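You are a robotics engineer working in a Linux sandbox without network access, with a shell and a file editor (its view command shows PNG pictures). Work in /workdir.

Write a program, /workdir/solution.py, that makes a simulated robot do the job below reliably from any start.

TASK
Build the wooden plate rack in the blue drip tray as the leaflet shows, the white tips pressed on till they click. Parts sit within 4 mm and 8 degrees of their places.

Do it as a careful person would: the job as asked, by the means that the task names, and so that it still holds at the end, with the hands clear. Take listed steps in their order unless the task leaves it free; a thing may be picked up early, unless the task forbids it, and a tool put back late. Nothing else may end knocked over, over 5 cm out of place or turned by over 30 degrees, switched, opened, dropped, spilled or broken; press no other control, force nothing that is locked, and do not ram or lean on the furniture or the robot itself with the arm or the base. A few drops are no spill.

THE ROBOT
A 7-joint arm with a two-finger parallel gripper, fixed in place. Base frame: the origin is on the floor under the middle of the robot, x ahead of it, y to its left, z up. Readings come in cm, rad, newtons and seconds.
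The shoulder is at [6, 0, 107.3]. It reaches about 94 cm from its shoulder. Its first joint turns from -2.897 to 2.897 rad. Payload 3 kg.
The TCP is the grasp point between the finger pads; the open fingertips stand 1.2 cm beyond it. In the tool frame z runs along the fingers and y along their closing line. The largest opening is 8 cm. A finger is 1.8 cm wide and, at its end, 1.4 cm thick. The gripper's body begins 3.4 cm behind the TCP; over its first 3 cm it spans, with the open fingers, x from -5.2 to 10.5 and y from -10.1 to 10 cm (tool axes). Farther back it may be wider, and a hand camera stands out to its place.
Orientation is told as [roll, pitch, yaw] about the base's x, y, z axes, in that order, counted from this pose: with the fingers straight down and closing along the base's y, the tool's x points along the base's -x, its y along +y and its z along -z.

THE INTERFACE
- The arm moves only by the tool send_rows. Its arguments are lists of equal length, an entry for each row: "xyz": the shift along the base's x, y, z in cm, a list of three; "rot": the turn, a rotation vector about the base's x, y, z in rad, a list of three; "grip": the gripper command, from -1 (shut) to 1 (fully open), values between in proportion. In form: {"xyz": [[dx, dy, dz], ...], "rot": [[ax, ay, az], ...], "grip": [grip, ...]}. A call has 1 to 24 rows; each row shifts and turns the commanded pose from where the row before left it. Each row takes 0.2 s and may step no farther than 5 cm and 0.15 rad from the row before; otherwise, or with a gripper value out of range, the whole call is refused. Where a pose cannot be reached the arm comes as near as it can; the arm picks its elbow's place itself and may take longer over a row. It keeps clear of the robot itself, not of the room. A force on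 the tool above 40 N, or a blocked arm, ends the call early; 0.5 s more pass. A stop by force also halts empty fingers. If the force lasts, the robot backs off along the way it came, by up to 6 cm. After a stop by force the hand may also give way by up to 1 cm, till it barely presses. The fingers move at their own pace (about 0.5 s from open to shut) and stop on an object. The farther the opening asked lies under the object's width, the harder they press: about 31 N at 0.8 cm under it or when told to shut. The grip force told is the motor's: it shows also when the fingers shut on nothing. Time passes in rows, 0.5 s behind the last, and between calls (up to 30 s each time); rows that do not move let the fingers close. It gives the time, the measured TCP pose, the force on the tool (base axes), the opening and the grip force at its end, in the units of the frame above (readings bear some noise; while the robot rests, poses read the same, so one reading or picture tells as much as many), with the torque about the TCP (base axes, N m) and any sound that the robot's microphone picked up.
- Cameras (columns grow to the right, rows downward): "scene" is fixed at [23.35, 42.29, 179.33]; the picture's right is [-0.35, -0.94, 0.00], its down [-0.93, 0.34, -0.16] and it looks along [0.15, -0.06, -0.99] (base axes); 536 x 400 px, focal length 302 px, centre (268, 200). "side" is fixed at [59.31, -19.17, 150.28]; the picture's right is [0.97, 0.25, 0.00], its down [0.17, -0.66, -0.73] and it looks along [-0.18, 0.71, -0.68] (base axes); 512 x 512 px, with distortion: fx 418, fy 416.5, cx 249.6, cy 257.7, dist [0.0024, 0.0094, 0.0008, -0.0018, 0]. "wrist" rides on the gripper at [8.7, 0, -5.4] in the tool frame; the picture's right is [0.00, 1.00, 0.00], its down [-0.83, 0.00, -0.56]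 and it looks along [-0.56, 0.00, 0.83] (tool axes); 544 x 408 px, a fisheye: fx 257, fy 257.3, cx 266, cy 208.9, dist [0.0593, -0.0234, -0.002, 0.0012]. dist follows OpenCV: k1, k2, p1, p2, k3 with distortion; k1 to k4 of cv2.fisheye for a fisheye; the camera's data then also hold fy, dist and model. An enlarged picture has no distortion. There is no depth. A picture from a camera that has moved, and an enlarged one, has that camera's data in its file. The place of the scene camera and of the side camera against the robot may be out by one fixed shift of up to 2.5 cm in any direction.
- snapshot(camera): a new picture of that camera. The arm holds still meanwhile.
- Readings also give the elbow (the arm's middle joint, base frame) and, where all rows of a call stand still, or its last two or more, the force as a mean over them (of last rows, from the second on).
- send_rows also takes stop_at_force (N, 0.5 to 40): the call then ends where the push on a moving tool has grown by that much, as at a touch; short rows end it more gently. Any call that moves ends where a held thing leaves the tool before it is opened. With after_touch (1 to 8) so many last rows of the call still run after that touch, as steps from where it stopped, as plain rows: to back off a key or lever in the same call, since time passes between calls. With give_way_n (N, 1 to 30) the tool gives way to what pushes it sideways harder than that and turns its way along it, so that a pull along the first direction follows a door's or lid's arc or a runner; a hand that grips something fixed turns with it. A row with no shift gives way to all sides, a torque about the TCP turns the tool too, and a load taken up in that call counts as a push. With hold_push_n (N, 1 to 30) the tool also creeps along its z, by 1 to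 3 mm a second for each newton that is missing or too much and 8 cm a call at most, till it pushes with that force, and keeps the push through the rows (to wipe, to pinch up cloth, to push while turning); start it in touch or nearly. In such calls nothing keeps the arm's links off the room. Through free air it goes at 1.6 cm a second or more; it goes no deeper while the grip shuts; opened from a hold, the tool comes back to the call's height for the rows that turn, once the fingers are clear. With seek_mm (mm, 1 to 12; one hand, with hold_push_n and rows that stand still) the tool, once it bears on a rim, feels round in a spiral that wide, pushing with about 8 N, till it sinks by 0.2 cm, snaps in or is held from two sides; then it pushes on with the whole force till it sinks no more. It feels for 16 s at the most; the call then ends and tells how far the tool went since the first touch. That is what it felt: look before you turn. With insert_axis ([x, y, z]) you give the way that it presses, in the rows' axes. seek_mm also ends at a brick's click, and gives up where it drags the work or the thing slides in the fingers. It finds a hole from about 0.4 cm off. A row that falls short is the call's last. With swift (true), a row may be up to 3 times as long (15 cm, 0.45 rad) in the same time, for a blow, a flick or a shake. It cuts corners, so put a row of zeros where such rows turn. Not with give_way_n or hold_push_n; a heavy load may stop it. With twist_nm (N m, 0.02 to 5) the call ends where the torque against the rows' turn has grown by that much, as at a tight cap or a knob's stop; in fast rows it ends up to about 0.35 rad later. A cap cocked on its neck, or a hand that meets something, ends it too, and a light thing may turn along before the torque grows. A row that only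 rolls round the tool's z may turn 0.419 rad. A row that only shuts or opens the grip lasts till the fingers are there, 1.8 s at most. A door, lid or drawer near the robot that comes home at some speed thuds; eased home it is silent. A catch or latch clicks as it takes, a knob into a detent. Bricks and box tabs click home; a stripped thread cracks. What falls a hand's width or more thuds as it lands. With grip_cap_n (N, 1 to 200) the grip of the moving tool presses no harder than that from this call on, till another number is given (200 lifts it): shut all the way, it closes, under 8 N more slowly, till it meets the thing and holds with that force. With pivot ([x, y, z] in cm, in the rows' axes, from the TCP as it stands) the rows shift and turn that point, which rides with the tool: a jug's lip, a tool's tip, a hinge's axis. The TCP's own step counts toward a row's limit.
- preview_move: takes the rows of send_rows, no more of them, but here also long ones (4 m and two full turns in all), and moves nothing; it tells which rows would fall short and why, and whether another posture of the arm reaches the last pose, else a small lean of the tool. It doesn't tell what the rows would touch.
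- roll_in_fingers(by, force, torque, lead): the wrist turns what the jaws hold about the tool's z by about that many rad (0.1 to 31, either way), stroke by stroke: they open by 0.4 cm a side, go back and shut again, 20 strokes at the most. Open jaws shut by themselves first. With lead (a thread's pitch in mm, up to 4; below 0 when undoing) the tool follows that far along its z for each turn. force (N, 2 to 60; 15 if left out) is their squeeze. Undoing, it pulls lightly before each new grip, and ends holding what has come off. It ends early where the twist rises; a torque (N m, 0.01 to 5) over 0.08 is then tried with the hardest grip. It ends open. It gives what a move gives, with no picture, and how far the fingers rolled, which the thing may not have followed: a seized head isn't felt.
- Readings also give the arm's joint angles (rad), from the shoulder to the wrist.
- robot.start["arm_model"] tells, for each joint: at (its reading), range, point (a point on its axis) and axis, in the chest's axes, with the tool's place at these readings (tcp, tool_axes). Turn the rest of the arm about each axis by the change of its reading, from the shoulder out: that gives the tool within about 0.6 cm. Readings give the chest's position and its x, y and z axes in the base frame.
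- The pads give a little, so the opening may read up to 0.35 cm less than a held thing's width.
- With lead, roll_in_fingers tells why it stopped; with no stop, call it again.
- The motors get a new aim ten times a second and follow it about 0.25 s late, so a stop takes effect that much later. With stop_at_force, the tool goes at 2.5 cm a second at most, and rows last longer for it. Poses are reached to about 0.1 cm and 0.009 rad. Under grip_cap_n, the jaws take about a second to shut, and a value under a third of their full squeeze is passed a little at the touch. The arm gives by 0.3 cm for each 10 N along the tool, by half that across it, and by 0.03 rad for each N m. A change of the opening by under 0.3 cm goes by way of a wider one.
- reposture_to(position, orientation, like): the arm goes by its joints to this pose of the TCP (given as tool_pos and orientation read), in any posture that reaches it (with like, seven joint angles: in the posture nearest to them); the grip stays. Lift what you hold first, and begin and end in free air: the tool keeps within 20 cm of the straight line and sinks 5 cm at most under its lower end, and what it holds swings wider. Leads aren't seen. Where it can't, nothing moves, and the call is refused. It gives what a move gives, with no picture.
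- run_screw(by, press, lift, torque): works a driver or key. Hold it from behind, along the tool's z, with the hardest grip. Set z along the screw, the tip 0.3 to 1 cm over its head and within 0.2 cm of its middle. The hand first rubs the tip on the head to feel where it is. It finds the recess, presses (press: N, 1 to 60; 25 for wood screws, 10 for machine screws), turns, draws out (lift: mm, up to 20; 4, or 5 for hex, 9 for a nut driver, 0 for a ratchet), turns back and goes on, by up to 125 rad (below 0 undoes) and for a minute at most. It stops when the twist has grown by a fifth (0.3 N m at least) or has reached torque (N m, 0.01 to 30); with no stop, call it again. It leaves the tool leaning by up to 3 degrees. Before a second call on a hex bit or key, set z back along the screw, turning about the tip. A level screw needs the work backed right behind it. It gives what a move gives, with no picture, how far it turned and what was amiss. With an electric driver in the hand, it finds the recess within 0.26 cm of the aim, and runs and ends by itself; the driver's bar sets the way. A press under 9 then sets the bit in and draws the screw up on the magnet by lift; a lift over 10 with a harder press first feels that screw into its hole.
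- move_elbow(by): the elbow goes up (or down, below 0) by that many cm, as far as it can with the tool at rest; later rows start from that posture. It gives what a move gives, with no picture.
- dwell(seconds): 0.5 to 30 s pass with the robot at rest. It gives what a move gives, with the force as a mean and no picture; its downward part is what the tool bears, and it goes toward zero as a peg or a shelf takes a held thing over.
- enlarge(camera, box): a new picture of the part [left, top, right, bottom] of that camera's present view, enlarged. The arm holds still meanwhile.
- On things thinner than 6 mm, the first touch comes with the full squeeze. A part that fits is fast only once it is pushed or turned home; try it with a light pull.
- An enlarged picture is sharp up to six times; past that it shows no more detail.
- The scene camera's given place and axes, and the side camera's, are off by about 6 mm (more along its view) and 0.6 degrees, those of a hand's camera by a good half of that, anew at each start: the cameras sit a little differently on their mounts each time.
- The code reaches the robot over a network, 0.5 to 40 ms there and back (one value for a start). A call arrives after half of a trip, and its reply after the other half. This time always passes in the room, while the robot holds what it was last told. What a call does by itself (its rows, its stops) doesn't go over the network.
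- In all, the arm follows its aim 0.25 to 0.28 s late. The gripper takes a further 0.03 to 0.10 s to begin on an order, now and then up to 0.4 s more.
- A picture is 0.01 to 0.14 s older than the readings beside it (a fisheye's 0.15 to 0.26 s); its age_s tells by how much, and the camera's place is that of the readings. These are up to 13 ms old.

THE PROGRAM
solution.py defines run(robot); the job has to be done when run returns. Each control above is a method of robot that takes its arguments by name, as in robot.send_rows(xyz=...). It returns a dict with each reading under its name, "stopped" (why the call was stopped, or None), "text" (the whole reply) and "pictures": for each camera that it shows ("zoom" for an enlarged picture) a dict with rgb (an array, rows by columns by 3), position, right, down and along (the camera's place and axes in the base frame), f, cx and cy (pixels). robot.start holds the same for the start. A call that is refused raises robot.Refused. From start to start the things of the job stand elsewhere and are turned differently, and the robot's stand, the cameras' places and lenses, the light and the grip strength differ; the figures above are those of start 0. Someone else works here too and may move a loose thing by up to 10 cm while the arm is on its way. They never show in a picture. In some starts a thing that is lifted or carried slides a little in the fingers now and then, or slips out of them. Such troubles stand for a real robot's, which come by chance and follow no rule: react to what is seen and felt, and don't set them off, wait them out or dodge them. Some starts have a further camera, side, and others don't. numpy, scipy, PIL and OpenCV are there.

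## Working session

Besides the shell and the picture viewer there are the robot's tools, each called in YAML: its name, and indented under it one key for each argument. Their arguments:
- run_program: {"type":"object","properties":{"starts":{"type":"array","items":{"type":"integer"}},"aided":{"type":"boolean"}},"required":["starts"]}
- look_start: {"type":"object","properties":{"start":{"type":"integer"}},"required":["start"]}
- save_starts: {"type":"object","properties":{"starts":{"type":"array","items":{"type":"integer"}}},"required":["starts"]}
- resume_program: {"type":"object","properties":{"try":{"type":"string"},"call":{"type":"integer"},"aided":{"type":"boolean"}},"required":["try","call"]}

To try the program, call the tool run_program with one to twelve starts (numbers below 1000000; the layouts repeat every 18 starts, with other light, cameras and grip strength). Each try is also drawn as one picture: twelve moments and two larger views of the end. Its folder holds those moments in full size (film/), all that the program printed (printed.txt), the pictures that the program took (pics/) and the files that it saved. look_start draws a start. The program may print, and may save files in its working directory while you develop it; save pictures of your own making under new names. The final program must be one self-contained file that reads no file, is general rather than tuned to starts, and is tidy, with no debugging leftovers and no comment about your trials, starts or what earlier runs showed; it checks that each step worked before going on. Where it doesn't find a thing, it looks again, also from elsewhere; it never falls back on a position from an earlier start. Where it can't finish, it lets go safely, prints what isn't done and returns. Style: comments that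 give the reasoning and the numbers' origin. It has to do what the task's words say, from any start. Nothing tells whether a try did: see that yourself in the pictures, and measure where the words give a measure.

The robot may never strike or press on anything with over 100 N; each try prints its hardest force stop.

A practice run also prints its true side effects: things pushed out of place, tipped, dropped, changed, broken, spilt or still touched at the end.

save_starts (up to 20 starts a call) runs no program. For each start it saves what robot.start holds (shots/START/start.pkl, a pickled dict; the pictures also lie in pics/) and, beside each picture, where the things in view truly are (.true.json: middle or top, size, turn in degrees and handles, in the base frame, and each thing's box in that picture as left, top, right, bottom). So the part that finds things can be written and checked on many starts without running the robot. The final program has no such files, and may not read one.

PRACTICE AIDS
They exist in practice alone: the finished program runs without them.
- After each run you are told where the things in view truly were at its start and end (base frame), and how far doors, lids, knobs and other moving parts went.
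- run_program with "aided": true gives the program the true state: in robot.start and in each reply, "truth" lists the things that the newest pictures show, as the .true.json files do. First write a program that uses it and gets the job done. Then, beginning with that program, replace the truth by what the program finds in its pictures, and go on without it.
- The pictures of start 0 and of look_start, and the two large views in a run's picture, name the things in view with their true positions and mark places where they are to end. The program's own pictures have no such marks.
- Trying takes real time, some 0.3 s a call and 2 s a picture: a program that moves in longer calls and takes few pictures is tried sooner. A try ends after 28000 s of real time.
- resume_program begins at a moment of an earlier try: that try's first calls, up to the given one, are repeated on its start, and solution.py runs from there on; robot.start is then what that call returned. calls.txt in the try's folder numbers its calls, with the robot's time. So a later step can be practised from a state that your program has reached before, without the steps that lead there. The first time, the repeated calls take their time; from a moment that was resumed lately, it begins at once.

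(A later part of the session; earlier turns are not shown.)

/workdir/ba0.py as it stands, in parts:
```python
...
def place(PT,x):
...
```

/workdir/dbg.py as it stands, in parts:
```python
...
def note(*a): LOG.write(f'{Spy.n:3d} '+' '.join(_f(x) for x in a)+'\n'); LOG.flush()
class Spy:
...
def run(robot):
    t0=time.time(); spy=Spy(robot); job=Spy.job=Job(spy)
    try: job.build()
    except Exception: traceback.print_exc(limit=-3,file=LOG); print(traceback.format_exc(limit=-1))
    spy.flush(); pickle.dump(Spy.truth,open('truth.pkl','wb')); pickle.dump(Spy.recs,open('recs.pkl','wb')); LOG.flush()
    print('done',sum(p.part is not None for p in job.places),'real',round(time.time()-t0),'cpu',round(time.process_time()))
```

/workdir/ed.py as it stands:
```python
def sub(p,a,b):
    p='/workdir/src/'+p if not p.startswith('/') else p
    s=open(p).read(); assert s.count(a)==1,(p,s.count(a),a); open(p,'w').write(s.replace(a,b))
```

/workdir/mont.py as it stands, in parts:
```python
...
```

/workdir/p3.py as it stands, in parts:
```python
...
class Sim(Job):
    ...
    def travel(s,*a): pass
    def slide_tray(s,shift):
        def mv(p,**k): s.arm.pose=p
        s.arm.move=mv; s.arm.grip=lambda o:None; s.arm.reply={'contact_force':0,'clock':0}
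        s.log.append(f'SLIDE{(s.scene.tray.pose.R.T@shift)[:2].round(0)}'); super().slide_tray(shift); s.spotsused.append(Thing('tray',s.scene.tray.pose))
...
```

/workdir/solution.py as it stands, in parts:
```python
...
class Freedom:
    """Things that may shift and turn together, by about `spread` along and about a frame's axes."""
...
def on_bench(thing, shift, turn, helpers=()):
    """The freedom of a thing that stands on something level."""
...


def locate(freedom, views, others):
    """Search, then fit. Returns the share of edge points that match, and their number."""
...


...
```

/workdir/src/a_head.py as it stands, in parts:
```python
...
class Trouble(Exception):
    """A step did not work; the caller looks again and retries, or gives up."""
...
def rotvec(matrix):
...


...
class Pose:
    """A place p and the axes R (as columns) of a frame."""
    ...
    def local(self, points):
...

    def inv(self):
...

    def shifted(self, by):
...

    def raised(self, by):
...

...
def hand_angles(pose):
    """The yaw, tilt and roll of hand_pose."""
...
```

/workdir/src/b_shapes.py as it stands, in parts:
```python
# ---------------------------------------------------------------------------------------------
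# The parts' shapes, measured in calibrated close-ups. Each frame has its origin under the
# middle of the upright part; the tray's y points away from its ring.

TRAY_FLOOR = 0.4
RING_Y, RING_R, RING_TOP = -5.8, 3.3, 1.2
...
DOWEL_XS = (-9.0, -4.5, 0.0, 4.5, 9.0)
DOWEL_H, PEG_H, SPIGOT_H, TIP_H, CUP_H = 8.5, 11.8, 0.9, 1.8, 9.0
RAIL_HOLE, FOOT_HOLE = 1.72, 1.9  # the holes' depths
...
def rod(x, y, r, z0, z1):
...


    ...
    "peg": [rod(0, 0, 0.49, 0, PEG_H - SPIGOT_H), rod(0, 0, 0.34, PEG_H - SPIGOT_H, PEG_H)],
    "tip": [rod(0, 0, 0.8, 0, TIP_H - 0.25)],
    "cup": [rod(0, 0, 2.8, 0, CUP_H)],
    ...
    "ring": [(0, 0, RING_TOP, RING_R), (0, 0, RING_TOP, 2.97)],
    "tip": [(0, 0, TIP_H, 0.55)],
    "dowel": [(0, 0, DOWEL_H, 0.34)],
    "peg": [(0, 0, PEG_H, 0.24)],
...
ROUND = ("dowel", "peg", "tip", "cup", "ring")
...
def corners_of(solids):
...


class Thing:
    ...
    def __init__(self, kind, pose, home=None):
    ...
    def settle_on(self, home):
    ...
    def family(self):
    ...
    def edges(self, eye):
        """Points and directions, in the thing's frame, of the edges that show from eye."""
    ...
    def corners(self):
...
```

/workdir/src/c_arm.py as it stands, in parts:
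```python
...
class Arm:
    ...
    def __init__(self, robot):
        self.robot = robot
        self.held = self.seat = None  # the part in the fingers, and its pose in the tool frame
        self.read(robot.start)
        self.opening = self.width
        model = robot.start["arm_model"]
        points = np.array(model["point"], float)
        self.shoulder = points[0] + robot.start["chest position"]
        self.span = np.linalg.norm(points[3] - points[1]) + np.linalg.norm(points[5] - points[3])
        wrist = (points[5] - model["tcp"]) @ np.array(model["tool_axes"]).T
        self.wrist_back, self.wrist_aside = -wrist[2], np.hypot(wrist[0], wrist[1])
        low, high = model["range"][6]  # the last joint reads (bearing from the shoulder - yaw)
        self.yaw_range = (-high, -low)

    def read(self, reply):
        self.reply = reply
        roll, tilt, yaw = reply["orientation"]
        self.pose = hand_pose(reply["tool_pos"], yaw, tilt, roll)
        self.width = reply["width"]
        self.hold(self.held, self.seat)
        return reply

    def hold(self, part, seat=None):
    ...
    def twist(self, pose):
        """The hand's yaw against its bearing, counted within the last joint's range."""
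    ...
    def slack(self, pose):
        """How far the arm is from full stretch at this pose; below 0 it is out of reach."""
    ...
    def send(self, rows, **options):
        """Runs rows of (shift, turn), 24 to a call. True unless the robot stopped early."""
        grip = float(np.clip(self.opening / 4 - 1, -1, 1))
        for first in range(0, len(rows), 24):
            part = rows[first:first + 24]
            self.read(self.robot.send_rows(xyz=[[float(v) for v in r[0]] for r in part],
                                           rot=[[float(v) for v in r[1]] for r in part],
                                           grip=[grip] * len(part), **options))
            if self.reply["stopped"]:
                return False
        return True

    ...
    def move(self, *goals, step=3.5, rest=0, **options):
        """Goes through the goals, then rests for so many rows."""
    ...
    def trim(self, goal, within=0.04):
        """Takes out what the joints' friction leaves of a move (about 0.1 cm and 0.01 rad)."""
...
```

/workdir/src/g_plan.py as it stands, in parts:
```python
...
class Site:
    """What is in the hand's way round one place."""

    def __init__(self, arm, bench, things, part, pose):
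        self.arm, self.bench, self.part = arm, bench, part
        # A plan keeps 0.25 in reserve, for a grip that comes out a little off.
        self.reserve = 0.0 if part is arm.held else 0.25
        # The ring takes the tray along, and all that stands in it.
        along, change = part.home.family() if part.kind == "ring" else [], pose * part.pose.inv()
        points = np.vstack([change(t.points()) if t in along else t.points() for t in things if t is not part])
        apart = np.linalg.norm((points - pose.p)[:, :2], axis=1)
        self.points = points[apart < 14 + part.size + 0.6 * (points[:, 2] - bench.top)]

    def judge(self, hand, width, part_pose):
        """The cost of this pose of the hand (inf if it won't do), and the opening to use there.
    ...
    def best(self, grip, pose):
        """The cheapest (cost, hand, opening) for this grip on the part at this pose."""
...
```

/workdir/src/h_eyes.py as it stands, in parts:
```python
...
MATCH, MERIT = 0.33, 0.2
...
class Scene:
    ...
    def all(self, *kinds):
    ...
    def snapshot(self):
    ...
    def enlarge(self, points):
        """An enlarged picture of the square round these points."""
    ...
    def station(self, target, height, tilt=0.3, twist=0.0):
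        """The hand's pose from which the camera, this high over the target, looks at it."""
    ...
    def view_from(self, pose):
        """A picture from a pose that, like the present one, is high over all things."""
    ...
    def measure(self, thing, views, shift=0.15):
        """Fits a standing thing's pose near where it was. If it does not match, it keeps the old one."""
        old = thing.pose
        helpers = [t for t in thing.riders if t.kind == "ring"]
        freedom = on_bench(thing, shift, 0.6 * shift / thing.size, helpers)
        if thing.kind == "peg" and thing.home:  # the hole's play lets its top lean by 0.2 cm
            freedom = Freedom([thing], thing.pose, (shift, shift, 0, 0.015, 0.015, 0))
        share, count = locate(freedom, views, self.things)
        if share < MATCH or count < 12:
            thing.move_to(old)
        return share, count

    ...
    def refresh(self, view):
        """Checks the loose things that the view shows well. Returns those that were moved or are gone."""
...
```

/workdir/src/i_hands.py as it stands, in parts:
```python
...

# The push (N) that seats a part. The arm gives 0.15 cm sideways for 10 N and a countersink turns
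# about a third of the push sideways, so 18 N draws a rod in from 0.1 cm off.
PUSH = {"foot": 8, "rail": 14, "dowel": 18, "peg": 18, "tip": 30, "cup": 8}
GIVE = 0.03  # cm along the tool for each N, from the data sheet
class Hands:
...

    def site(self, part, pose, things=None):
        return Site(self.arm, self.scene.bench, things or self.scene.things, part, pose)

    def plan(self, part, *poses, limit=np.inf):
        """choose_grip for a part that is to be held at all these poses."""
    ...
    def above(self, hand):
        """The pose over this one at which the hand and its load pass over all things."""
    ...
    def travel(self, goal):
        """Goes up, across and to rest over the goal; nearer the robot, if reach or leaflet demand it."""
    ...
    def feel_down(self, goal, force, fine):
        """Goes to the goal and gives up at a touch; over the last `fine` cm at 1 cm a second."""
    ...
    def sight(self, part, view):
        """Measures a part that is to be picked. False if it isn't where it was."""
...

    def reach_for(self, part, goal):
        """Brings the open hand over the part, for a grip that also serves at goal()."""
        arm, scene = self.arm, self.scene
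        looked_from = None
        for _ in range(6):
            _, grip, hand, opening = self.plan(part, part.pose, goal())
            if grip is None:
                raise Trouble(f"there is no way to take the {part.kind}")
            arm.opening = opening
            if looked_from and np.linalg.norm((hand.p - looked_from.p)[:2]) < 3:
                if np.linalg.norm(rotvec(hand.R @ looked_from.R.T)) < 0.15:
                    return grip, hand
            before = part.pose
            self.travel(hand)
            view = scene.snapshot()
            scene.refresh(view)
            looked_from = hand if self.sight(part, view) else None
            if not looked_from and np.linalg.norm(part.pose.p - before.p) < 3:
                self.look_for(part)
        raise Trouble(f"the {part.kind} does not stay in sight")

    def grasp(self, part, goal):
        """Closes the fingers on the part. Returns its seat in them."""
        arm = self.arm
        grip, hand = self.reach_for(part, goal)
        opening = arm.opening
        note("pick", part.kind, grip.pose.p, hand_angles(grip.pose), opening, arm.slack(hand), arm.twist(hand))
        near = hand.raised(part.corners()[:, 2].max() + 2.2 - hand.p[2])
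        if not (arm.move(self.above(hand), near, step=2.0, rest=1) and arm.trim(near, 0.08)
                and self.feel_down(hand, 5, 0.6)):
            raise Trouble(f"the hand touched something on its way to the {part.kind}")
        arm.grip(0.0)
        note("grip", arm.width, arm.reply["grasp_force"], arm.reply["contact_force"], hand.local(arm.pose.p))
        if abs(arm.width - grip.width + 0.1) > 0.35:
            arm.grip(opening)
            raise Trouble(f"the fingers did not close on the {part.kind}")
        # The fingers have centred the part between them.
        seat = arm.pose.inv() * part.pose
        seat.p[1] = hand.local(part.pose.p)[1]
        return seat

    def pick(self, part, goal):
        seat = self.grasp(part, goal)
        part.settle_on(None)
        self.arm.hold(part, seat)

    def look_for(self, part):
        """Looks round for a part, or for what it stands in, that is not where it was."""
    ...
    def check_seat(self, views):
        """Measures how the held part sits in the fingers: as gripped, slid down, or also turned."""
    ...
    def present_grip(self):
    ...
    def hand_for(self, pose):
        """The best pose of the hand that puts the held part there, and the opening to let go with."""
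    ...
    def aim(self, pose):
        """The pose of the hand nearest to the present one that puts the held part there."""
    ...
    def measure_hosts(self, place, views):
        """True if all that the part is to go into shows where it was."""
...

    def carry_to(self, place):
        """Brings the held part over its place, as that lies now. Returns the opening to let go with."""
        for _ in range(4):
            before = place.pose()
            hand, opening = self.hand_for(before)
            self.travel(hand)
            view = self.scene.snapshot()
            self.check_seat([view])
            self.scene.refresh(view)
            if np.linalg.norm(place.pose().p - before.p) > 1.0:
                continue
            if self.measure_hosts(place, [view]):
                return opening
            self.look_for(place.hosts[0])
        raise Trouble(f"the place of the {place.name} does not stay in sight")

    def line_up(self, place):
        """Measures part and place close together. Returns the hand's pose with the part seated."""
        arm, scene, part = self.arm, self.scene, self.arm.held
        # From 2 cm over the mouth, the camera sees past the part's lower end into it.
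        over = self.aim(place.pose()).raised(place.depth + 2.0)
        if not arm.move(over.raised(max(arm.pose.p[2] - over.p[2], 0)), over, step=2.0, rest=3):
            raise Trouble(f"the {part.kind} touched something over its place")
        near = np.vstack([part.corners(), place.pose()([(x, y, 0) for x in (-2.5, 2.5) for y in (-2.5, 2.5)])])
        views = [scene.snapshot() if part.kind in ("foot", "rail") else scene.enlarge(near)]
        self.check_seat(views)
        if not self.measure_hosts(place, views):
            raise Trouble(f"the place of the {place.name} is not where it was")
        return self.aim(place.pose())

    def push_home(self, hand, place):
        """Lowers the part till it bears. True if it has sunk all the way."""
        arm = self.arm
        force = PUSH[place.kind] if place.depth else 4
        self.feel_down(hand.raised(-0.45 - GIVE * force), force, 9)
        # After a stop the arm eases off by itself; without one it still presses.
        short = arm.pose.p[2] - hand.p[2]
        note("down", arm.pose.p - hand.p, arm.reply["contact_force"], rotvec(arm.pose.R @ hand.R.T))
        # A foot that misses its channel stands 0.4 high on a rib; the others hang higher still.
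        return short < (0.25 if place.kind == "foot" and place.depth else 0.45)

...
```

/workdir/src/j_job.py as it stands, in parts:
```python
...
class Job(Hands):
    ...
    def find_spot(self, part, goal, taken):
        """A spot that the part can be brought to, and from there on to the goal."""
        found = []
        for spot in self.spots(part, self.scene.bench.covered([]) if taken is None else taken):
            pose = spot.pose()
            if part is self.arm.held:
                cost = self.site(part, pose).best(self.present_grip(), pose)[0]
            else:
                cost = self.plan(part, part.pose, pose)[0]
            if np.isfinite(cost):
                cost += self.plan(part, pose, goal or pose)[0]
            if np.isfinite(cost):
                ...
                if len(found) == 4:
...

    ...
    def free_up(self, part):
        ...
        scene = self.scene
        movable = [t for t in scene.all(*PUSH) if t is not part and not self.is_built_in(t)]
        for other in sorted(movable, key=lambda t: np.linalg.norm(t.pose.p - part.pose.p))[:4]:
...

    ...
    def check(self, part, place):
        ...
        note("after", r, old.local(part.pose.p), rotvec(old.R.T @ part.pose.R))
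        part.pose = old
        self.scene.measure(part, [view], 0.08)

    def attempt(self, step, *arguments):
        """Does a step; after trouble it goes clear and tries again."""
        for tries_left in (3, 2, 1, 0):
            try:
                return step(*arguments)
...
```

View /workdir/pics/a.png

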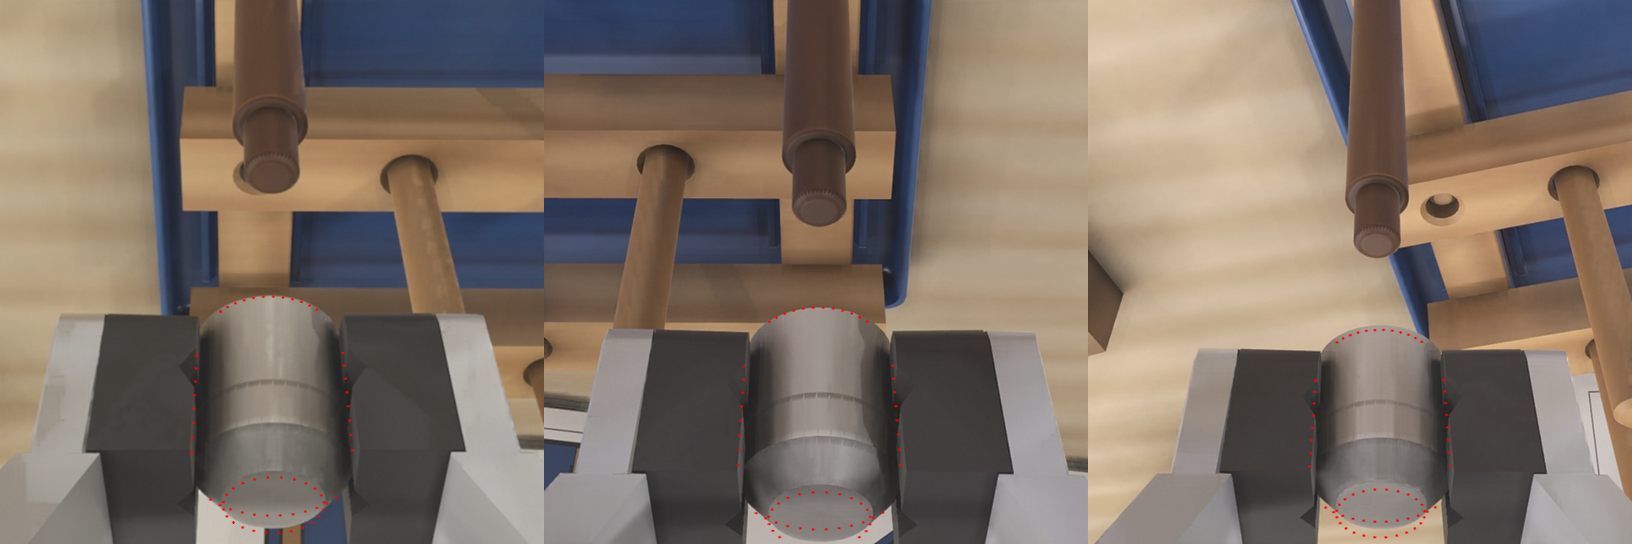

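```bash
cd /workdir; python3 - <<'E'
from ed import sub
sub('b_shapes.py','8.5, 11.8, 0.9, 1.8, 9.0','8.5, 11.8, 0.9, 1.87, 9.0')
sub('b_shapes.py','[rod(0, 0, 0.8, 0, TIP_H - 0.25)],','[rod(0, 0, 0.8, 0, 1.45)],  # and a cone on that')
sub('b_shapes.py','TIP_H, 0.55)','TIP_H, 0.49)')
sub('b_shapes.py','DOWEL_H, 0.34)','DOWEL_H, 0.37)')
sub('h_eyes.py','''        helpers = [t for t in thing.riders if t.kind == "ring"]
        freedom = on_bench(thing, shift, 0.6 * shift / thing.size, helpers)
        if thing.kind == "peg" and thing.home:  # the hole's play lets its top lean by 0.2 cm
            freedom = Freedom([thing], thing.pose, (shift, shift, 0, 0.015, 0.015, 0))
        share, count = locate(freedom, views, self.things)
''','''        # The tray's own outline is soft; its ring and the parts in it have sharper edges.
        helpers = [t for t in thing.family() if thing is self.tray and t.kind in ("ring", "foot", "rail")]
        share, count = locate(on_bench(thing, shift, 0.6 * shift / thing.size, helpers), views, self.things)
''')
sub('g_plan.py','''    def __init__(self, arm, bench, things, part, pose):''','''    def __init__(self, arm, bench, things, part, pose, reserve):''')
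sub('g_plan.py','''        self.arm, self.bench, self.part = arm, bench, part
        # A plan keeps 0.25 in reserve, for a grip that comes out a little off.
        self.reserve = 0.0 if part is arm.held else 0.25
''','''        self.arm, self.bench, self.part, self.reserve = arm, bench, part, reserve
''')
sub('i_hands.py','''    def site(self, part, pose, things=None):
        return Site(self.arm, self.scene.bench, things or self.scene.things, part, pose)
''','''    def site(self, part, pose, things=None, reserve=0.25):
        """A plan keeps some room in reserve, for a grip that comes out a little off."""
        return Site(self.arm, self.scene.bench, things or self.scene.things, part, pose, reserve)
''')
sub('i_hands.py','self.site(part, pose).best(self.present_grip(), pose)','self.site(part, pose, reserve=0).best(self.present_grip(), pose)')
sub('j_job.py','cost = self.site(part, pose).best(self.present_grip(), pose)[0]','cost = self.site(part, pose, reserve=0.1).best(self.present_grip(), pose)[0]')
s=open('src/i_hands.py').read()
a=s.index('    def reach_for'); b=s.index('    def pick(')
s=s[:a]+'''    def reach_for(self, part, goal):
        """Brings the open hand over the part, for a grip that also serves at goal()."""
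        arm, scene = self.arm, self.scene
        for _ in range(5):
            _, grip, hand, opening = self.plan(part, part.pose, goal())
            if grip is None:
                raise Trouble(f"there is no way to take the {part.kind}")
            before, arm.opening = part.pose, opening
            self.travel(hand)
            view = scene.snapshot()
            scene.refresh(view)
            seen, moved = self.sight(part, view), np.abs(part.corners() - before(corners_of(part.solids))).max() > 1.5
            if seen and not moved:
                hand = part.pose * before.inv() * hand
                if np.isfinite(self.site(part, part.pose, reserve=0).judge(hand, grip.width, part.pose)[0]):
                    return grip, hand
            elif not moved:
                self.look_for(part)
        raise Trouble(f"the {part.kind} does not stay in sight")

    def grasp(self, part, goal):
        """Closes the fingers on the part. Returns its seat in them."""
        arm = self.arm
        grip, hand = self.reach_for(part, goal)
        opening = arm.opening
        note("pick", part.kind, grip.pose.p, hand_angles(grip.pose), opening, arm.slack(hand), arm.twist(hand))
        near = hand.raised(part.corners()[:, 2].max() + 2.4 - hand.p[2])
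        if not (arm.move(self.above(hand), near, step=2.0, rest=1) and arm.trim(near, 0.08)):
            raise Trouble(f"the hand touched something over the {part.kind}")
        # The jolt of starting can pass for a touch; a real one comes again at the same height.
        height = np.inf
        while not self.feel_down(hand, 5, 0.6):
            note("touch", hand.local(arm.pose.p), arm.reply["contact_force"])
            if arm.pose.p[2] > height - 0.3:
                raise Trouble(f"the hand touched something on its way to the {part.kind}")
            height = arm.pose.p[2]
        arm.grip(0.0)
        note("grip", arm.width, arm.reply["grasp_force"], arm.reply["contact_force"], hand.local(arm.pose.p))
        if abs(arm.width - grip.width + 0.1) > 0.35:
            arm.grip(opening)
            raise Trouble(f"the fingers did not close on the {part.kind}")
        # The fingers have centred the part between them.
        seat = arm.pose.inv() * part.pose
        seat.p[1] = hand.local(part.pose.p)[1]
        return seat

'''+s[b:]
a=s.index('    def carry_to')
s=s[:a]+'''    def carry_to(self, place):
        """Brings the held part over its place, as that lies now. Returns the opening to let go with."""
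        scene = self.scene
        for _ in range(4):
            before = place.pose()
            hand, opening = self.hand_for(before)
            self.travel(hand)
            view = scene.snapshot()
            scene.refresh(view)
            if np.linalg.norm(place.pose().p - before.p) > 1.0:
                continue
            if place.hosts and place.hosts[0].home:  # each push shifts the light tray a little
                scene.measure(scene.tray, [view])
            if self.measure_hosts(place, [view]):
                return opening
            self.look_for(place.hosts[0])
        raise Trouble(f"the place of the {place.name} does not stay in sight")

    def line_up(self, place):
        """Measures part and place close together. Returns the hand's pose with the part seated."""
        arm, scene, part = self.arm, self.scene, self.arm.held
        # From 2 cm over the mouth, the camera sees past the part's lower end into it.
        over = self.aim(place.pose()).raised(place.depth + 2.0)
        first = Pose((*over.p[:2], arm.pose.p[2]), over.R) if arm.pose.p[2] > over.p[2] else arm.pose.raised(over.p[2] - arm.pose.p[2])
        if not arm.move(first, over, step=2.0, rest=3):
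            raise Trouble(f"the {part.kind} touched something over its place")
        near = np.vstack([part.corners(), place.pose()([(x, y, 0) for x in (-2.5, 2.5) for y in (-2.5, 2.5)])])
        views = [scene.snapshot() if part.kind in ("foot", "rail") else scene.enlarge(near)]
        self.check_seat(views)
        if not self.measure_hosts(place, views):
            raise Trouble(f"the place of the {place.name} is not where it was")
        return self.aim(place.pose())

    def push(self, hand, force):
        """Lowers the part till it bears with this force. Returns how far it stays over its seat."""
        arm = self.arm
        self.feel_down(hand.raised(-0.7 - 2 * GIVE * force), force, 9)
        note("down", force, arm.pose.p - hand.p, arm.reply["contact_force"], rotvec(arm.pose.R @ hand.R.T))
        return arm.pose.p[2] - hand.p[2]

    def feel_round(self, radius):
        """Bears on the rim with some 7 N and goes round a small circle, so that the part drops in."""
        middle = self.arm.pose.raised(-7 * GIVE)
        circle = [middle.shifted(radius * np.array([np.cos(a), np.sin(a), 0])) for a in np.arange(11) * np.pi / 5]
        self.arm.move(*circle, middle, rest=1)

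    def insert(self, hand, place, radius):
        """Sets the part into its place. True if it is home."""
        arm = self.arm
        mouth = hand.raised(place.depth + 0.4)
        arm.move(mouth, step=0.8, rest=1)
        arm.trim(mouth, 0.06)
        note("mouth", mouth.local(arm.pose.p), rotvec(arm.pose.R @ mouth.R.T), arm.reply["contact_force"])
        if not place.depth:
            return abs(self.push(hand, 4)) < 0.6
        # A foot that misses its channel stands 0.4 high on a rib; the others stay higher still.
        home = 0.25 if place.kind == "foot" else 0.45
        arm.sounds.clear()
        short = self.push(hand, 10)
        if short > home:
            self.feel_round(radius)
            short = self.push(hand, 14)
        if place.kind == "tip":
            for force in (16, 24, 34):
                if "snap" not in arm.sounds and short > -0.9:
                    short = self.push(hand, force)
            return "snap" in arm.sounds
        return -0.8 < short < home  # deeper than that, it has gone past its place

    def put(self, place):
        """Puts the held part at the place and lets go."""
        arm, part = self.arm, self.arm.held
        opening = self.carry_to(place)
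        if not any(self.insert(self.line_up(place), place, radius) for radius in (0.12, 0.2, 0.3)):
            raise Trouble(f"the {place.name} did not go in")
        pose = self.aim(place.pose()) * arm.seat
        if arm.reply["contact_force"][2] > 5:
            arm.move(arm.pose.raised(GIVE * arm.reply["contact_force"][2]))
        arm.hold(None)
        arm.grip(opening)
        part.pose = pose
        part.settle_on(place.hosts[0] if place.hosts else None)
        self.travel(arm.pose)
'''
a=s.index('# The push (N)'); b=s.index('GIVE =')
s=s[:a]+s[b:]
open('src/i_hands.py','w').write(s)
sub('j_job.py','scene.all(*PUSH)','scene.all("foot", "rail", "dowel", "peg", "tip", "cup")')
sub('j_job.py','''        part.pose = old
        self.scene.measure(part, [view], 0.08)
''','''        part.pose = old
        share, count = self.scene.measure(part, [view], 0.08)
        if part.kind in ROUND:  # its hole tells its place better than the picture does
            part.pose = old
        if share < MATCH:
            raise Trouble(f"the {place.name} does not show in its place")
''')
sub('c_arm.py','''        self.held = self.seat = None  # the part in the fingers, and its pose in the tool frame
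''','''        self.held = self.seat = None  # the part in the fingers, and its pose in the tool frame
        self.sounds = ""
''')
sub('i_hands.py','arm.sounds.clear()','arm.sounds = ""')
sub('c_arm.py','''        self.width = reply["width"]
''','''        self.width = reply["width"]
        self.sounds += str(reply.get("heard", ""))
''')
sub('c_arm.py','''            if self.reply["stopped"]:
                return False
''','''            if self.held and self.width < 0.4:  # the thinnest thing held, a pin, reads 0.7
                raise Slipped(self.held)
            if self.reply["stopped"]:
                return False
''')
sub('a_head.py','''

# ---------------------------------------------------------------------------------------------
# Poses
''','''

class Slipped(Exception):
    """The held part has left the fingers."""


# ---------------------------------------------------------------------------------------------
# Poses
''')
s=open('dbg.py').read()
s=s.replace('''    except Exception: traceback''','''    except Slipped as e:
        arm,sc=job.arm,job.scene; part=arm.held; note('SLIPPED',part.kind,part.pose.p,arm.reply['text'][-400:]); print('SLIPPED',part.kind,Spy.n); arm.hold(None); sc.things.remove(part); at=np.array([*part.pose.p[:2],sc.bench.top]); arm.grip(3); job.travel(arm.pose)
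        for tw in (0,1.3,-1.3): sc.view_from(sc.station(at,34,.2,tw))
    except Exception: traceback''')
open('dbg.py','w').write(s)
E
cat src/*.py dbg.py > solution.py; python3 -c "import ast;ast.parse(open('solution.py').read())"; python3 -m pyflakes solution.py 2>&1 | head; sed -i 's/def slide_tray(s,shift):/def slide_tray(s,shift):/' p3.py; OMP_NUM_THREADS=1 python3 p3.py 4
```

```text
python3.13: No module named pyflakes
4 36 f3 f6/-0.38 r2 SLIDE[ 0. -8.] r0 ASIDE r3 r0 d0 d0 d0 d0 d0 SLIDE[-0.  5.] r3 d0 d0 d0 d1 d1 p0 p2/-0.25 t1 t1 c6/-0.62
```

run_program:
  starts: [6,8,10,12,15,3]
  aided: true

```text
start 6: the program ran to its end; ended at 160 s after 77 calls; force stops 0; side effects: none; picture: runs/015_start6/film.png
truly, at the start (base frame, cm): blue drip tray middle [55.2, 64.3, 74.8], turned -47.0 degrees; rack foot middle [37.9, 83.2, 76.0], turned -179.0 degrees; rack rail middle [40.0, 47.5, 75.0], turned -47.0 degrees; pale dowel middle [20.9, 66.5, 78.8], turned -37.0 degrees; pale dowel middle [24.9, 63.5, 78.8], turned -37.0 degrees; pale dowel middle [23.9, 70.5, 78.8], turned -37.0 degrees; pale dowel middle [27.9, 67.5, 78.8], turned -37.0 degrees; pale dowel middle [26.9, 74.5, 78.8], turned -37.0 degrees; dark peg middle [30.9, 71.4, 80.5], turned -37.0 degrees; rack foot middle [66.8, 47.7, 76.0], turned -45.0 degrees; rack rail middle [47.9, 47.1, 75.0], turned -41.0 degrees; pale dowel middle [58.1, 30.2, 78.8], turned -63.0 degrees; pale dowel middle [60.4, 25.7, 78.8], turned -63.0 degrees; pale dowel middle [62.5, 32.4, 78.8], turned -63.0 degrees; pale dowel middle [64.8, 28.0, 78.8], turned -63.0 degrees; pale dowel middle [67.0, 34.7, 78.8], turned -63.0 degrees
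truly, at the end (base frame, cm): blue drip tray middle [55.2, 64.3, 74.8], turned -47.0 degrees; rack foot middle [37.9, 83.2, 76.0], turned -179.0 degrees; rack rail middle [39.8, 47.3, 75.0], turned -49.0 degrees; pale dowel middle [20.9, 66.5, 78.8], turned -37.0 degrees; pale dowel middle [24.9, 63.5, 78.8], turned -37.0 degrees; pale dowel middle [23.9, 70.5, 78.8], turned -37.0 degrees; pale dowel middle [27.9, 67.5, 78.8], turned -37.0 degrees; pale dowel middle [26.9, 74.5, 78.8], turned -37.0 degrees; dark peg middle [30.9, 71.4, 80.5], turned -37.0 degrees; rack foot middle [70.4, 49.6, 75.0], turned 10.0 degrees; rack rail middle [43.2, 48.6, 75.0], turned -54.0 degrees; pale dowel middle [56.6, 30.4, 78.8], turned 17.0 degrees; pale dowel middle [61.4, 31.8, 78.8], turned 19.0 degrees; pale dowel middle [55.2, 35.3, 78.8], turned 16.0 degrees; pale dowel middle [60.0, 36.6, 78.8], turned 23.0 degrees; pale dowel middle [53.8, 40.0, 78.8], turned 6.0 degrees
Trouble: the tray is not to be seen.
Trouble: the tray is not to be seen.
SLIPPED foot 68
done 0 real 371 cpu 30

start 8: the program ran to its end; ended at 260 s after 125 calls; force stops 0; side effects: prack tray is still touched; picture: runs/015_start8/film.png
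truly, at the start (base frame, cm): blue drip tray middle [52.3, 62.1, 74.8], turned -45.0 degrees; rack foot middle [39.3, 75.9, 76.0], turned -42.0 degrees; rack rail middle [34.2, 51.6, 75.0], turned -47.0 degrees; pale dowel middle [20.2, 77.3, 78.8], turned -69.0 degrees; pale dowel middle [22.0, 72.6, 78.8], turned -69.0 degrees; pale dowel middle [24.8, 79.1, 78.8], turned -69.0 degrees; pale dowel middle [26.6, 74.4, 78.8], turned -69.0 degrees; pale dowel middle [29.5, 80.9, 78.8], turned -69.0 degrees; dark peg middle [31.3, 76.2, 80.5], turned -69.0 degrees; rack foot middle [61.1, 44.0, 76.0], turned -49.0 degrees; rack rail middle [42.3, 50.4, 75.0], turned -46.0 degrees; pale dowel middle [56.0, 27.8, 78.8], turned -43.0 degrees; pale dowel middle [59.7, 24.5, 78.8], turned -43.0 degrees; pale dowel middle [59.4, 31.5, 78.8], turned -43.0 degrees; pale dowel middle [63.1, 28.1, 78.8], turned -43.0 degrees; pale dowel middle [62.8, 35.2, 78.8], turned -43.0 degrees
truly, at the end (base frame, cm): blue drip tray middle [50.7, 56.2, 74.8], turned -37.0 degrees; rack foot middle [60.7, 48.8, 76.4], turned -37.0 degrees; rack rail middle [34.2, 51.6, 75.0], turned -47.0 degrees; pale dowel middle [20.2, 77.3, 78.8], turned -69.0 degrees; pale dowel middle [22.0, 72.6, 78.8], turned -69.0 degrees; pale dowel middle [24.8, 79.1, 78.8], turned -69.0 degrees; pale dowel middle [26.6, 74.4, 78.8], turned -69.0 degrees; pale dowel middle [29.5, 80.9, 78.8], turned -69.0 degrees; dark peg middle [31.3, 76.2, 80.5], turned -69.0 degrees; rack foot middle [40.6, 63.6, 76.4], turned -37.0 degrees; rack rail middle [50.9, 56.6, 77.8], turned 144.0 degrees; pale dowel middle [56.0, 27.8, 78.8], turned -43.0 degrees; pale dowel middle [59.7, 24.5, 78.8], turned -43.0 degrees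; pale dowel middle [59.4, 31.5, 78.8], turned -43.0 degrees; pale dowel middle [63.1, 28.1, 78.8], turned -43.0 degrees; pale dowel middle [62.8, 35.2, 78.8], turned -43.0 degrees
Trouble: the tray is not to be seen.
Trouble: the hand touched something on its way to the rail.
Trouble: the hand touched something on its way to the rail.
Trouble: the hand touched something on its way to the rail.
Traceback (most recent call last):
  File "solution.py", line 1332, in grasp
    raise Trouble(f"the hand touched something on its way to the {part.kind}")
<run_path>.Trouble: the hand touched something on its way to the rail

done 3 real 515 cpu 45

start 10: the program ran to its end; ended at 716 s after 405 calls; force stops 0; side effects: none; picture: runs/015_start10/film.png
truly, at the start (base frame, cm): blue drip tray middle [54.2, 56.4, 74.8], turned -51.0 degrees; rack foot middle [41.2, 73.2, 76.0], turned 146.0 degrees; rack rail middle [38.0, 38.8, 75.0], turned -42.0 degrees; pale dowel middle [21.8, 70.0, 78.8], turned -45.0 degrees; pale dowel middle [25.3, 66.4, 78.8], turned -45.0 degrees; pale dowel middle [25.4, 73.5, 78.8], turned -45.0 degrees; pale dowel middle [28.9, 69.9, 78.8], turned -45.0 degrees; pale dowel middle [28.9, 77.0, 78.8], turned -45.0 degrees; dark peg middle [32.4, 73.4, 80.5], turned -45.0 degrees; rack foot middle [83.9, 41.7, 76.0], turned 37.0 degrees; rack rail middle [40.7, 45.1, 75.0], turned -48.0 degrees; pale dowel middle [57.2, 20.9, 78.8], turned -50.0 degrees; pale dowel middle [60.4, 17.1, 78.8], turned -50.0 degrees; pale dowel middle [61.1, 24.1, 78.8], turned -50.0 degrees; pale dowel middle [64.3, 20.3, 78.8], turned -50.0 degrees; pale dowel middle [64.9, 27.3, 78.8], turned -50.0 degrees
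truly, at the end (base frame, cm): blue drip tray middle [51.7, 52.6, 74.8], turned -50.0 degrees; rack foot middle [43.8, 62.3, 76.4], turned -50.0 degrees; rack rail middle [57.6, 57.5, 77.8], turned -50.0 degrees; pale dowel middle [54.7, 61.0, 81.3], turned -50.0 degrees; pale dowel middle [51.8, 64.4, 81.3], turned -65.0 degrees; pale dowel middle [49.3, 56.6, 81.3], turned -110.0 degrees; pale dowel middle [52.2, 53.1, 81.3], turned -170.0 degrees; pale dowel middle [46.4, 60.0, 81.3], turned -65.0 degrees; dark peg middle [38.8, 58.1, 80.8], turned -65.0 degrees; rack foot middle [59.8, 43.1, 76.4], turned -50.0 degrees; rack rail middle [52.2, 53.1, 77.8], turned 130.0 degrees; pale dowel middle [57.6, 57.5, 81.3], turned 10.0 degrees; pale dowel middle [58.0, 46.2, 81.3], turned -35.0 degrees; pale dowel middle [63.3, 50.6, 81.3], turned -110.0 degrees; pale dowel middle [55.1, 49.7, 81.3], turned 175.0 degrees; pale dowel middle [60.5, 54.0, 81.3], turned -80.0 degrees
Trouble: the hand touched something on its way to the rail.
done 19 real 1114 cpu 89

start 12: the program ran to its end; ended at 697 s after 399 calls; force stops 0; side effects: none; picture: runs/015_start12/film.png
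truly, at the start (base frame, cm): blue drip tray middle [54.9, 54.6, 74.8], turned -45.0 degrees; rack foot middle [40.2, 78.1, 76.0], turned -176.0 degrees; rack rail middle [43.5, 35.9, 75.0], turned -43.0 degrees; pale dowel middle [19.5, 65.5, 78.8], turned -44.0 degrees; pale dowel middle [23.1, 62.0, 78.8], turned -44.0 degrees; pale dowel middle [23.0, 69.1, 78.8], turned -44.0 degrees; pale dowel middle [26.6, 65.6, 78.8], turned -44.0 degrees; pale dowel middle [26.4, 72.7, 78.8], turned -44.0 degrees; dark peg middle [30.0, 69.3, 80.5], turned -44.0 degrees; rack foot middle [71.5, 43.1, 76.0], turned -45.0 degrees; rack rail middle [43.6, 43.1, 75.0], turned -45.0 degrees; pale dowel middle [70.4, 22.0, 78.8], turned -14.0 degrees; pale dowel middle [75.3, 20.9, 78.8], turned -14.0 degrees; pale dowel middle [71.6, 26.9, 78.8], turned -14.0 degrees; pale dowel middle [76.4, 25.7, 78.8], turned -14.0 degrees; pale dowel middle [72.7, 31.8, 78.8], turned -14.0 degrees
truly, at the end (base frame, cm): blue drip tray middle [52.6, 52.1, 74.8], turned -45.0 degrees; rack foot middle [61.5, 43.3, 76.4], turned -45.0 degrees; rack rail middle [57.9, 57.5, 77.8], turned 135.0 degrees; pale dowel middle [51.5, 63.8, 81.3], turned -45.0 degrees; pale dowel middle [57.8, 57.4, 81.3], turned -46.0 degrees; pale dowel middle [46.6, 58.9, 81.3], turned -120.0 degrees; pale dowel middle [49.8, 55.8, 81.3], turned -180.0 degrees; pale dowel middle [54.7, 60.6, 81.3], turned -75.0 degrees; dark peg middle [39.2, 56.5, 80.8], turned -60.0 degrees; rack foot middle [43.8, 61.0, 76.4], turned -45.0 degrees; rack rail middle [53.0, 52.6, 77.8], turned -45.0 degrees; pale dowel middle [61.0, 54.2, 81.3], turned -15.0 degrees; pale dowel middle [53.0, 52.5, 81.3], turned 45.0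 degrees; pale dowel middle [56.2, 49.4, 81.3], turned -30.0 degrees; pale dowel middle [59.3, 46.2, 81.3], turned 135.0 degrees; pale dowel middle [64.2, 51.1, 81.3], turned -105.0 degrees
done 19 real 1103 cpu 75

start 15: the program ran to its end; ended at 250 s after 106 calls; force stops 0; side effects: none; picture: runs/015_start15/film.png
truly, at the start (base frame, cm): blue drip tray middle [44.8, 52.2, 74.8], turned -48.0 degrees; rack foot middle [22.6, 60.1, 76.0], turned -38.0 degrees; rack rail middle [36.3, 28.3, 75.0], turned -43.0 degrees; pale dowel middle [11.1, 67.2, 78.8], turned -54.0 degrees; pale dowel middle [14.0, 63.1, 78.8], turned -54.0 degrees; pale dowel middle [15.1, 70.1, 78.8], turned -54.0 degrees; pale dowel middle [18.1, 66.1, 78.8], turned -54.0 degrees; pale dowel middle [19.2, 73.1, 78.8], turned -54.0 degrees; dark peg middle [22.1, 69.0, 80.5], turned -54.0 degrees; rack foot middle [58.2, 37.5, 76.0], turned -40.0 degrees; rack rail middle [32.3, 39.9, 75.0], turned -41.0 degrees; pale dowel middle [55.7, 26.6, 78.8], turned -61.0 degrees; pale dowel middle [58.2, 22.2, 78.8], turned -61.0 degrees; pale dowel middle [60.1, 29.0, 78.8], turned -61.0 degrees; pale dowel middle [62.5, 24.6, 78.8], turned -61.0 degrees; pale dowel middle [64.5, 31.4, 78.8], turned -61.0 degrees
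truly, at the end (base frame, cm): blue drip tray middle [44.8, 52.2, 74.8], turned -48.0 degrees; rack foot middle [36.5, 61.5, 76.4], turned -48.0 degrees; rack rail middle [36.3, 28.3, 75.0], turned -43.0 degrees; pale dowel middle [11.1, 67.2, 78.8], turned -54.0 degrees; pale dowel middle [14.0, 63.1, 78.8], turned -54.0 degrees; pale dowel middle [15.1, 70.1, 78.8], turned -54.0 degrees; pale dowel middle [18.1, 66.1, 78.8], turned -54.0 degrees; pale dowel middle [19.2, 73.1, 78.8], turned -54.0 degrees; dark peg middle [22.1, 69.0, 80.5], turned -54.0 degrees; rack foot middle [53.3, 42.9, 76.4], turned -48.0 degrees; rack rail middle [48.3, 49.3, 78.0], turned -48.0 degrees; pale dowel middle [55.7, 26.6, 78.8], turned -61.0 degrees; pale dowel middle [58.2, 22.2, 78.8], turned -61.0 degrees; pale dowel middle [60.1, 29.0, 78.8], turned -61.0 degrees; pale dowel middle [62.5, 24.6, 78.8], turned -61.0 degrees; pale dowel middle [64.5, 31.4, 78.8], turned -61.0 degrees
Trouble: the hand touched something on its way to the rail.
Trouble: the front rail does not show in its place.
Trouble: the tray is not to be seen.
Trouble: the tray is not to be seen.
Traceback (most recent call last):
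  File "solution.py", line 1360, in look_for
    raise Trouble(f"the {root.kind} is not to be seen")
<run_path>.Trouble: the tray is not to be seen

done 2 real 600 cpu 176

start 3: the program ran to its end; ended at 642 s after 358 calls; force stops 0; side effects: none; picture: runs/015_start3/film.png
truly, at the start (base frame, cm): blue drip tray middle [53.4, 47.0, 74.8], turned -44.0 degrees; rack foot middle [38.6, 71.5, 76.0], turned -165.0 degrees; rack rail middle [35.8, 33.7, 75.0], turned -39.0 degrees; pale dowel middle [23.7, 57.4, 78.8], turned -29.0 degrees; pale dowel middle [28.1, 55.0, 78.8], turned -29.0 degrees; pale dowel middle [26.1, 61.7, 78.8], turned -29.0 degrees; pale dowel middle [30.5, 59.3, 78.8], turned -29.0 degrees; pale dowel middle [28.6, 66.1, 78.8], turned -29.0 degrees; dark peg middle [32.9, 63.7, 80.5], turned -29.0 degrees; rack foot middle [58.0, 24.6, 76.0], turned -52.0 degrees; rack rail middle [43.0, 36.8, 75.0], turned -44.0 degrees; pale dowel middle [59.9, 12.8, 78.8], turned -42.0 degrees; pale dowel middle [63.6, 9.4, 78.8], turned -42.0 degrees; pale dowel middle [63.2, 16.5, 78.8], turned -42.0 degrees; pale dowel middle [66.9, 13.1, 78.8], turned -42.0 degrees; pale dowel middle [66.5, 20.2, 78.8], turned -42.0 degrees
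truly, at the end (base frame, cm): blue drip tray middle [53.4, 47.0, 74.8], turned -44.0 degrees; rack foot middle [62.4, 38.3, 76.4], turned -44.0 degrees; rack rail middle [58.8, 52.4, 77.8], turned -45.0 degrees; pale dowel middle [55.5, 55.6, 81.3], turned -29.0 degrees; pale dowel middle [52.3, 58.8, 81.3], turned -75.0 degrees; pale dowel middle [47.4, 53.7, 81.3], turned -134.0 degrees; pale dowel middle [50.7, 50.5, 81.3], turned -179.0 degrees; pale dowel middle [58.8, 52.5, 81.3], turned -135.0 degrees; dark peg middle [40.1, 51.2, 80.8], turned -29.0 degrees; rack foot middle [44.6, 55.8, 76.4], turned -44.0 degrees; rack rail middle [53.9, 47.4, 77.8], turned -44.0 degrees; pale dowel middle [65.1, 46.1, 81.3], turned -44.0 degrees; pale dowel middle [57.1, 44.3, 81.3], turned -29.0 degrees; pale dowel middle [53.9, 47.4, 81.3], turned -165.0 degrees; pale dowel middle [60.3, 41.2, 81.3], turned 135.0 degrees; pale dowel middle [62.0, 49.2, 81.3], turned -135.0 degrees
done 19 real 1109 cpu 64
```

```bash
cd /workdir; cut -c1-220 runs/015_start6/notes.txt | grep -v '^[a-z]' | head -50; cd runs/015_start6; ls o*.jpg | tr '\n' ' '; python3 ../../mont.py ../../pics/a.png 4 480 $(ls o*.jpg | sed -n '11,22p')
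```

```text
  9    extra {'out of reach, approached as far as the arm can': 'row 9 (row 9: the arm is stretched; short by 0.2 cm and 0.105 rad)'}
 11    extra {'out of reach, approached as far as the arm can': 'row 1 (row 1: the arm is stretched; short by 0.3 cm and 0.052 rad)'}
 12    extra {'out of reach, approached as far as the arm can': 'row 1 (row 1: the arm is stretched; short by 0.4 cm and 0.105 rad)'}
 22 ===== left foot 50.50
 24 sight foot 0.48 223.00
 24 pick foot [0.000 -2.00 2.81] [1.57 -0.25 0.000] 3.80 9.35 0.14
 29 grip 1.89 43.70 (0.20 -0.70 0.70) [-0.001 0.025 0.054]
 31 host tray (0.11 311.00) [-0.000 0.000 0.000] [0.000 0.000 0.000]
 38 TROUBLE the tray is not to be seen
 39 spot foot (3.35 5.65 4.28 4.62)
 43 seat foot ((0.27 [0.11 0.043 0.026] 0.01) (0.24 [0.052 0.051 0.056] 0.01) (0.59 [0.79 0.006 0.47] 0.14)) 177.00
 45 mouth [-0.018 0.036 0.038] [-0.001 0.005 0.003] (-0.10 -0.20 -1.20)
 46 down 4 [-0.006 0.040 -0.39] (0.50 0.40 -0.20) [0.004 0.002 -0.003]
 50 sight foot 0.76 223.00
 50 pick foot [0.000 -6.00 2.62] [1.57 0.000 0.000] 3.80 11.11 1.04
 55 grip 1.89 44.70 (0.70 -0.20 1.40) [-0.024 0.088 0.007]
 58 host tray (0.13 319.00) [-0.000 0.000 0.000] [0.000 0.000 -0.000]
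 65 TROUBLE the tray is not to be seen
 66 spot foot (4.75 5.45 5.29 7.58)
 68    stopped: stopped in row 10: the held thing left the tool; the commanded pose is now the measured one 0.00 (66.34 46.07 92.22)
 68 SLIPPED foot [61.97 41.98 89.64] rque: [0.03, -0.02, -0.02]
o0002.jpg o0004.jpg o0006.jpg o0008.jpg o0010.jpg o0013.jpg o0016.jpg o0018.jpg o0020.jpg o0022.jpg o0024.jpg o0031.jpg o0034.jpg o0036.jpg o0038.jpg o0041.jpg o0043.jpg o0050.jpg o0058.jpg o0061.jpg o0063.jpg o0065.jpg o0073.jpg o0075.jpg o0077.jpg 
```

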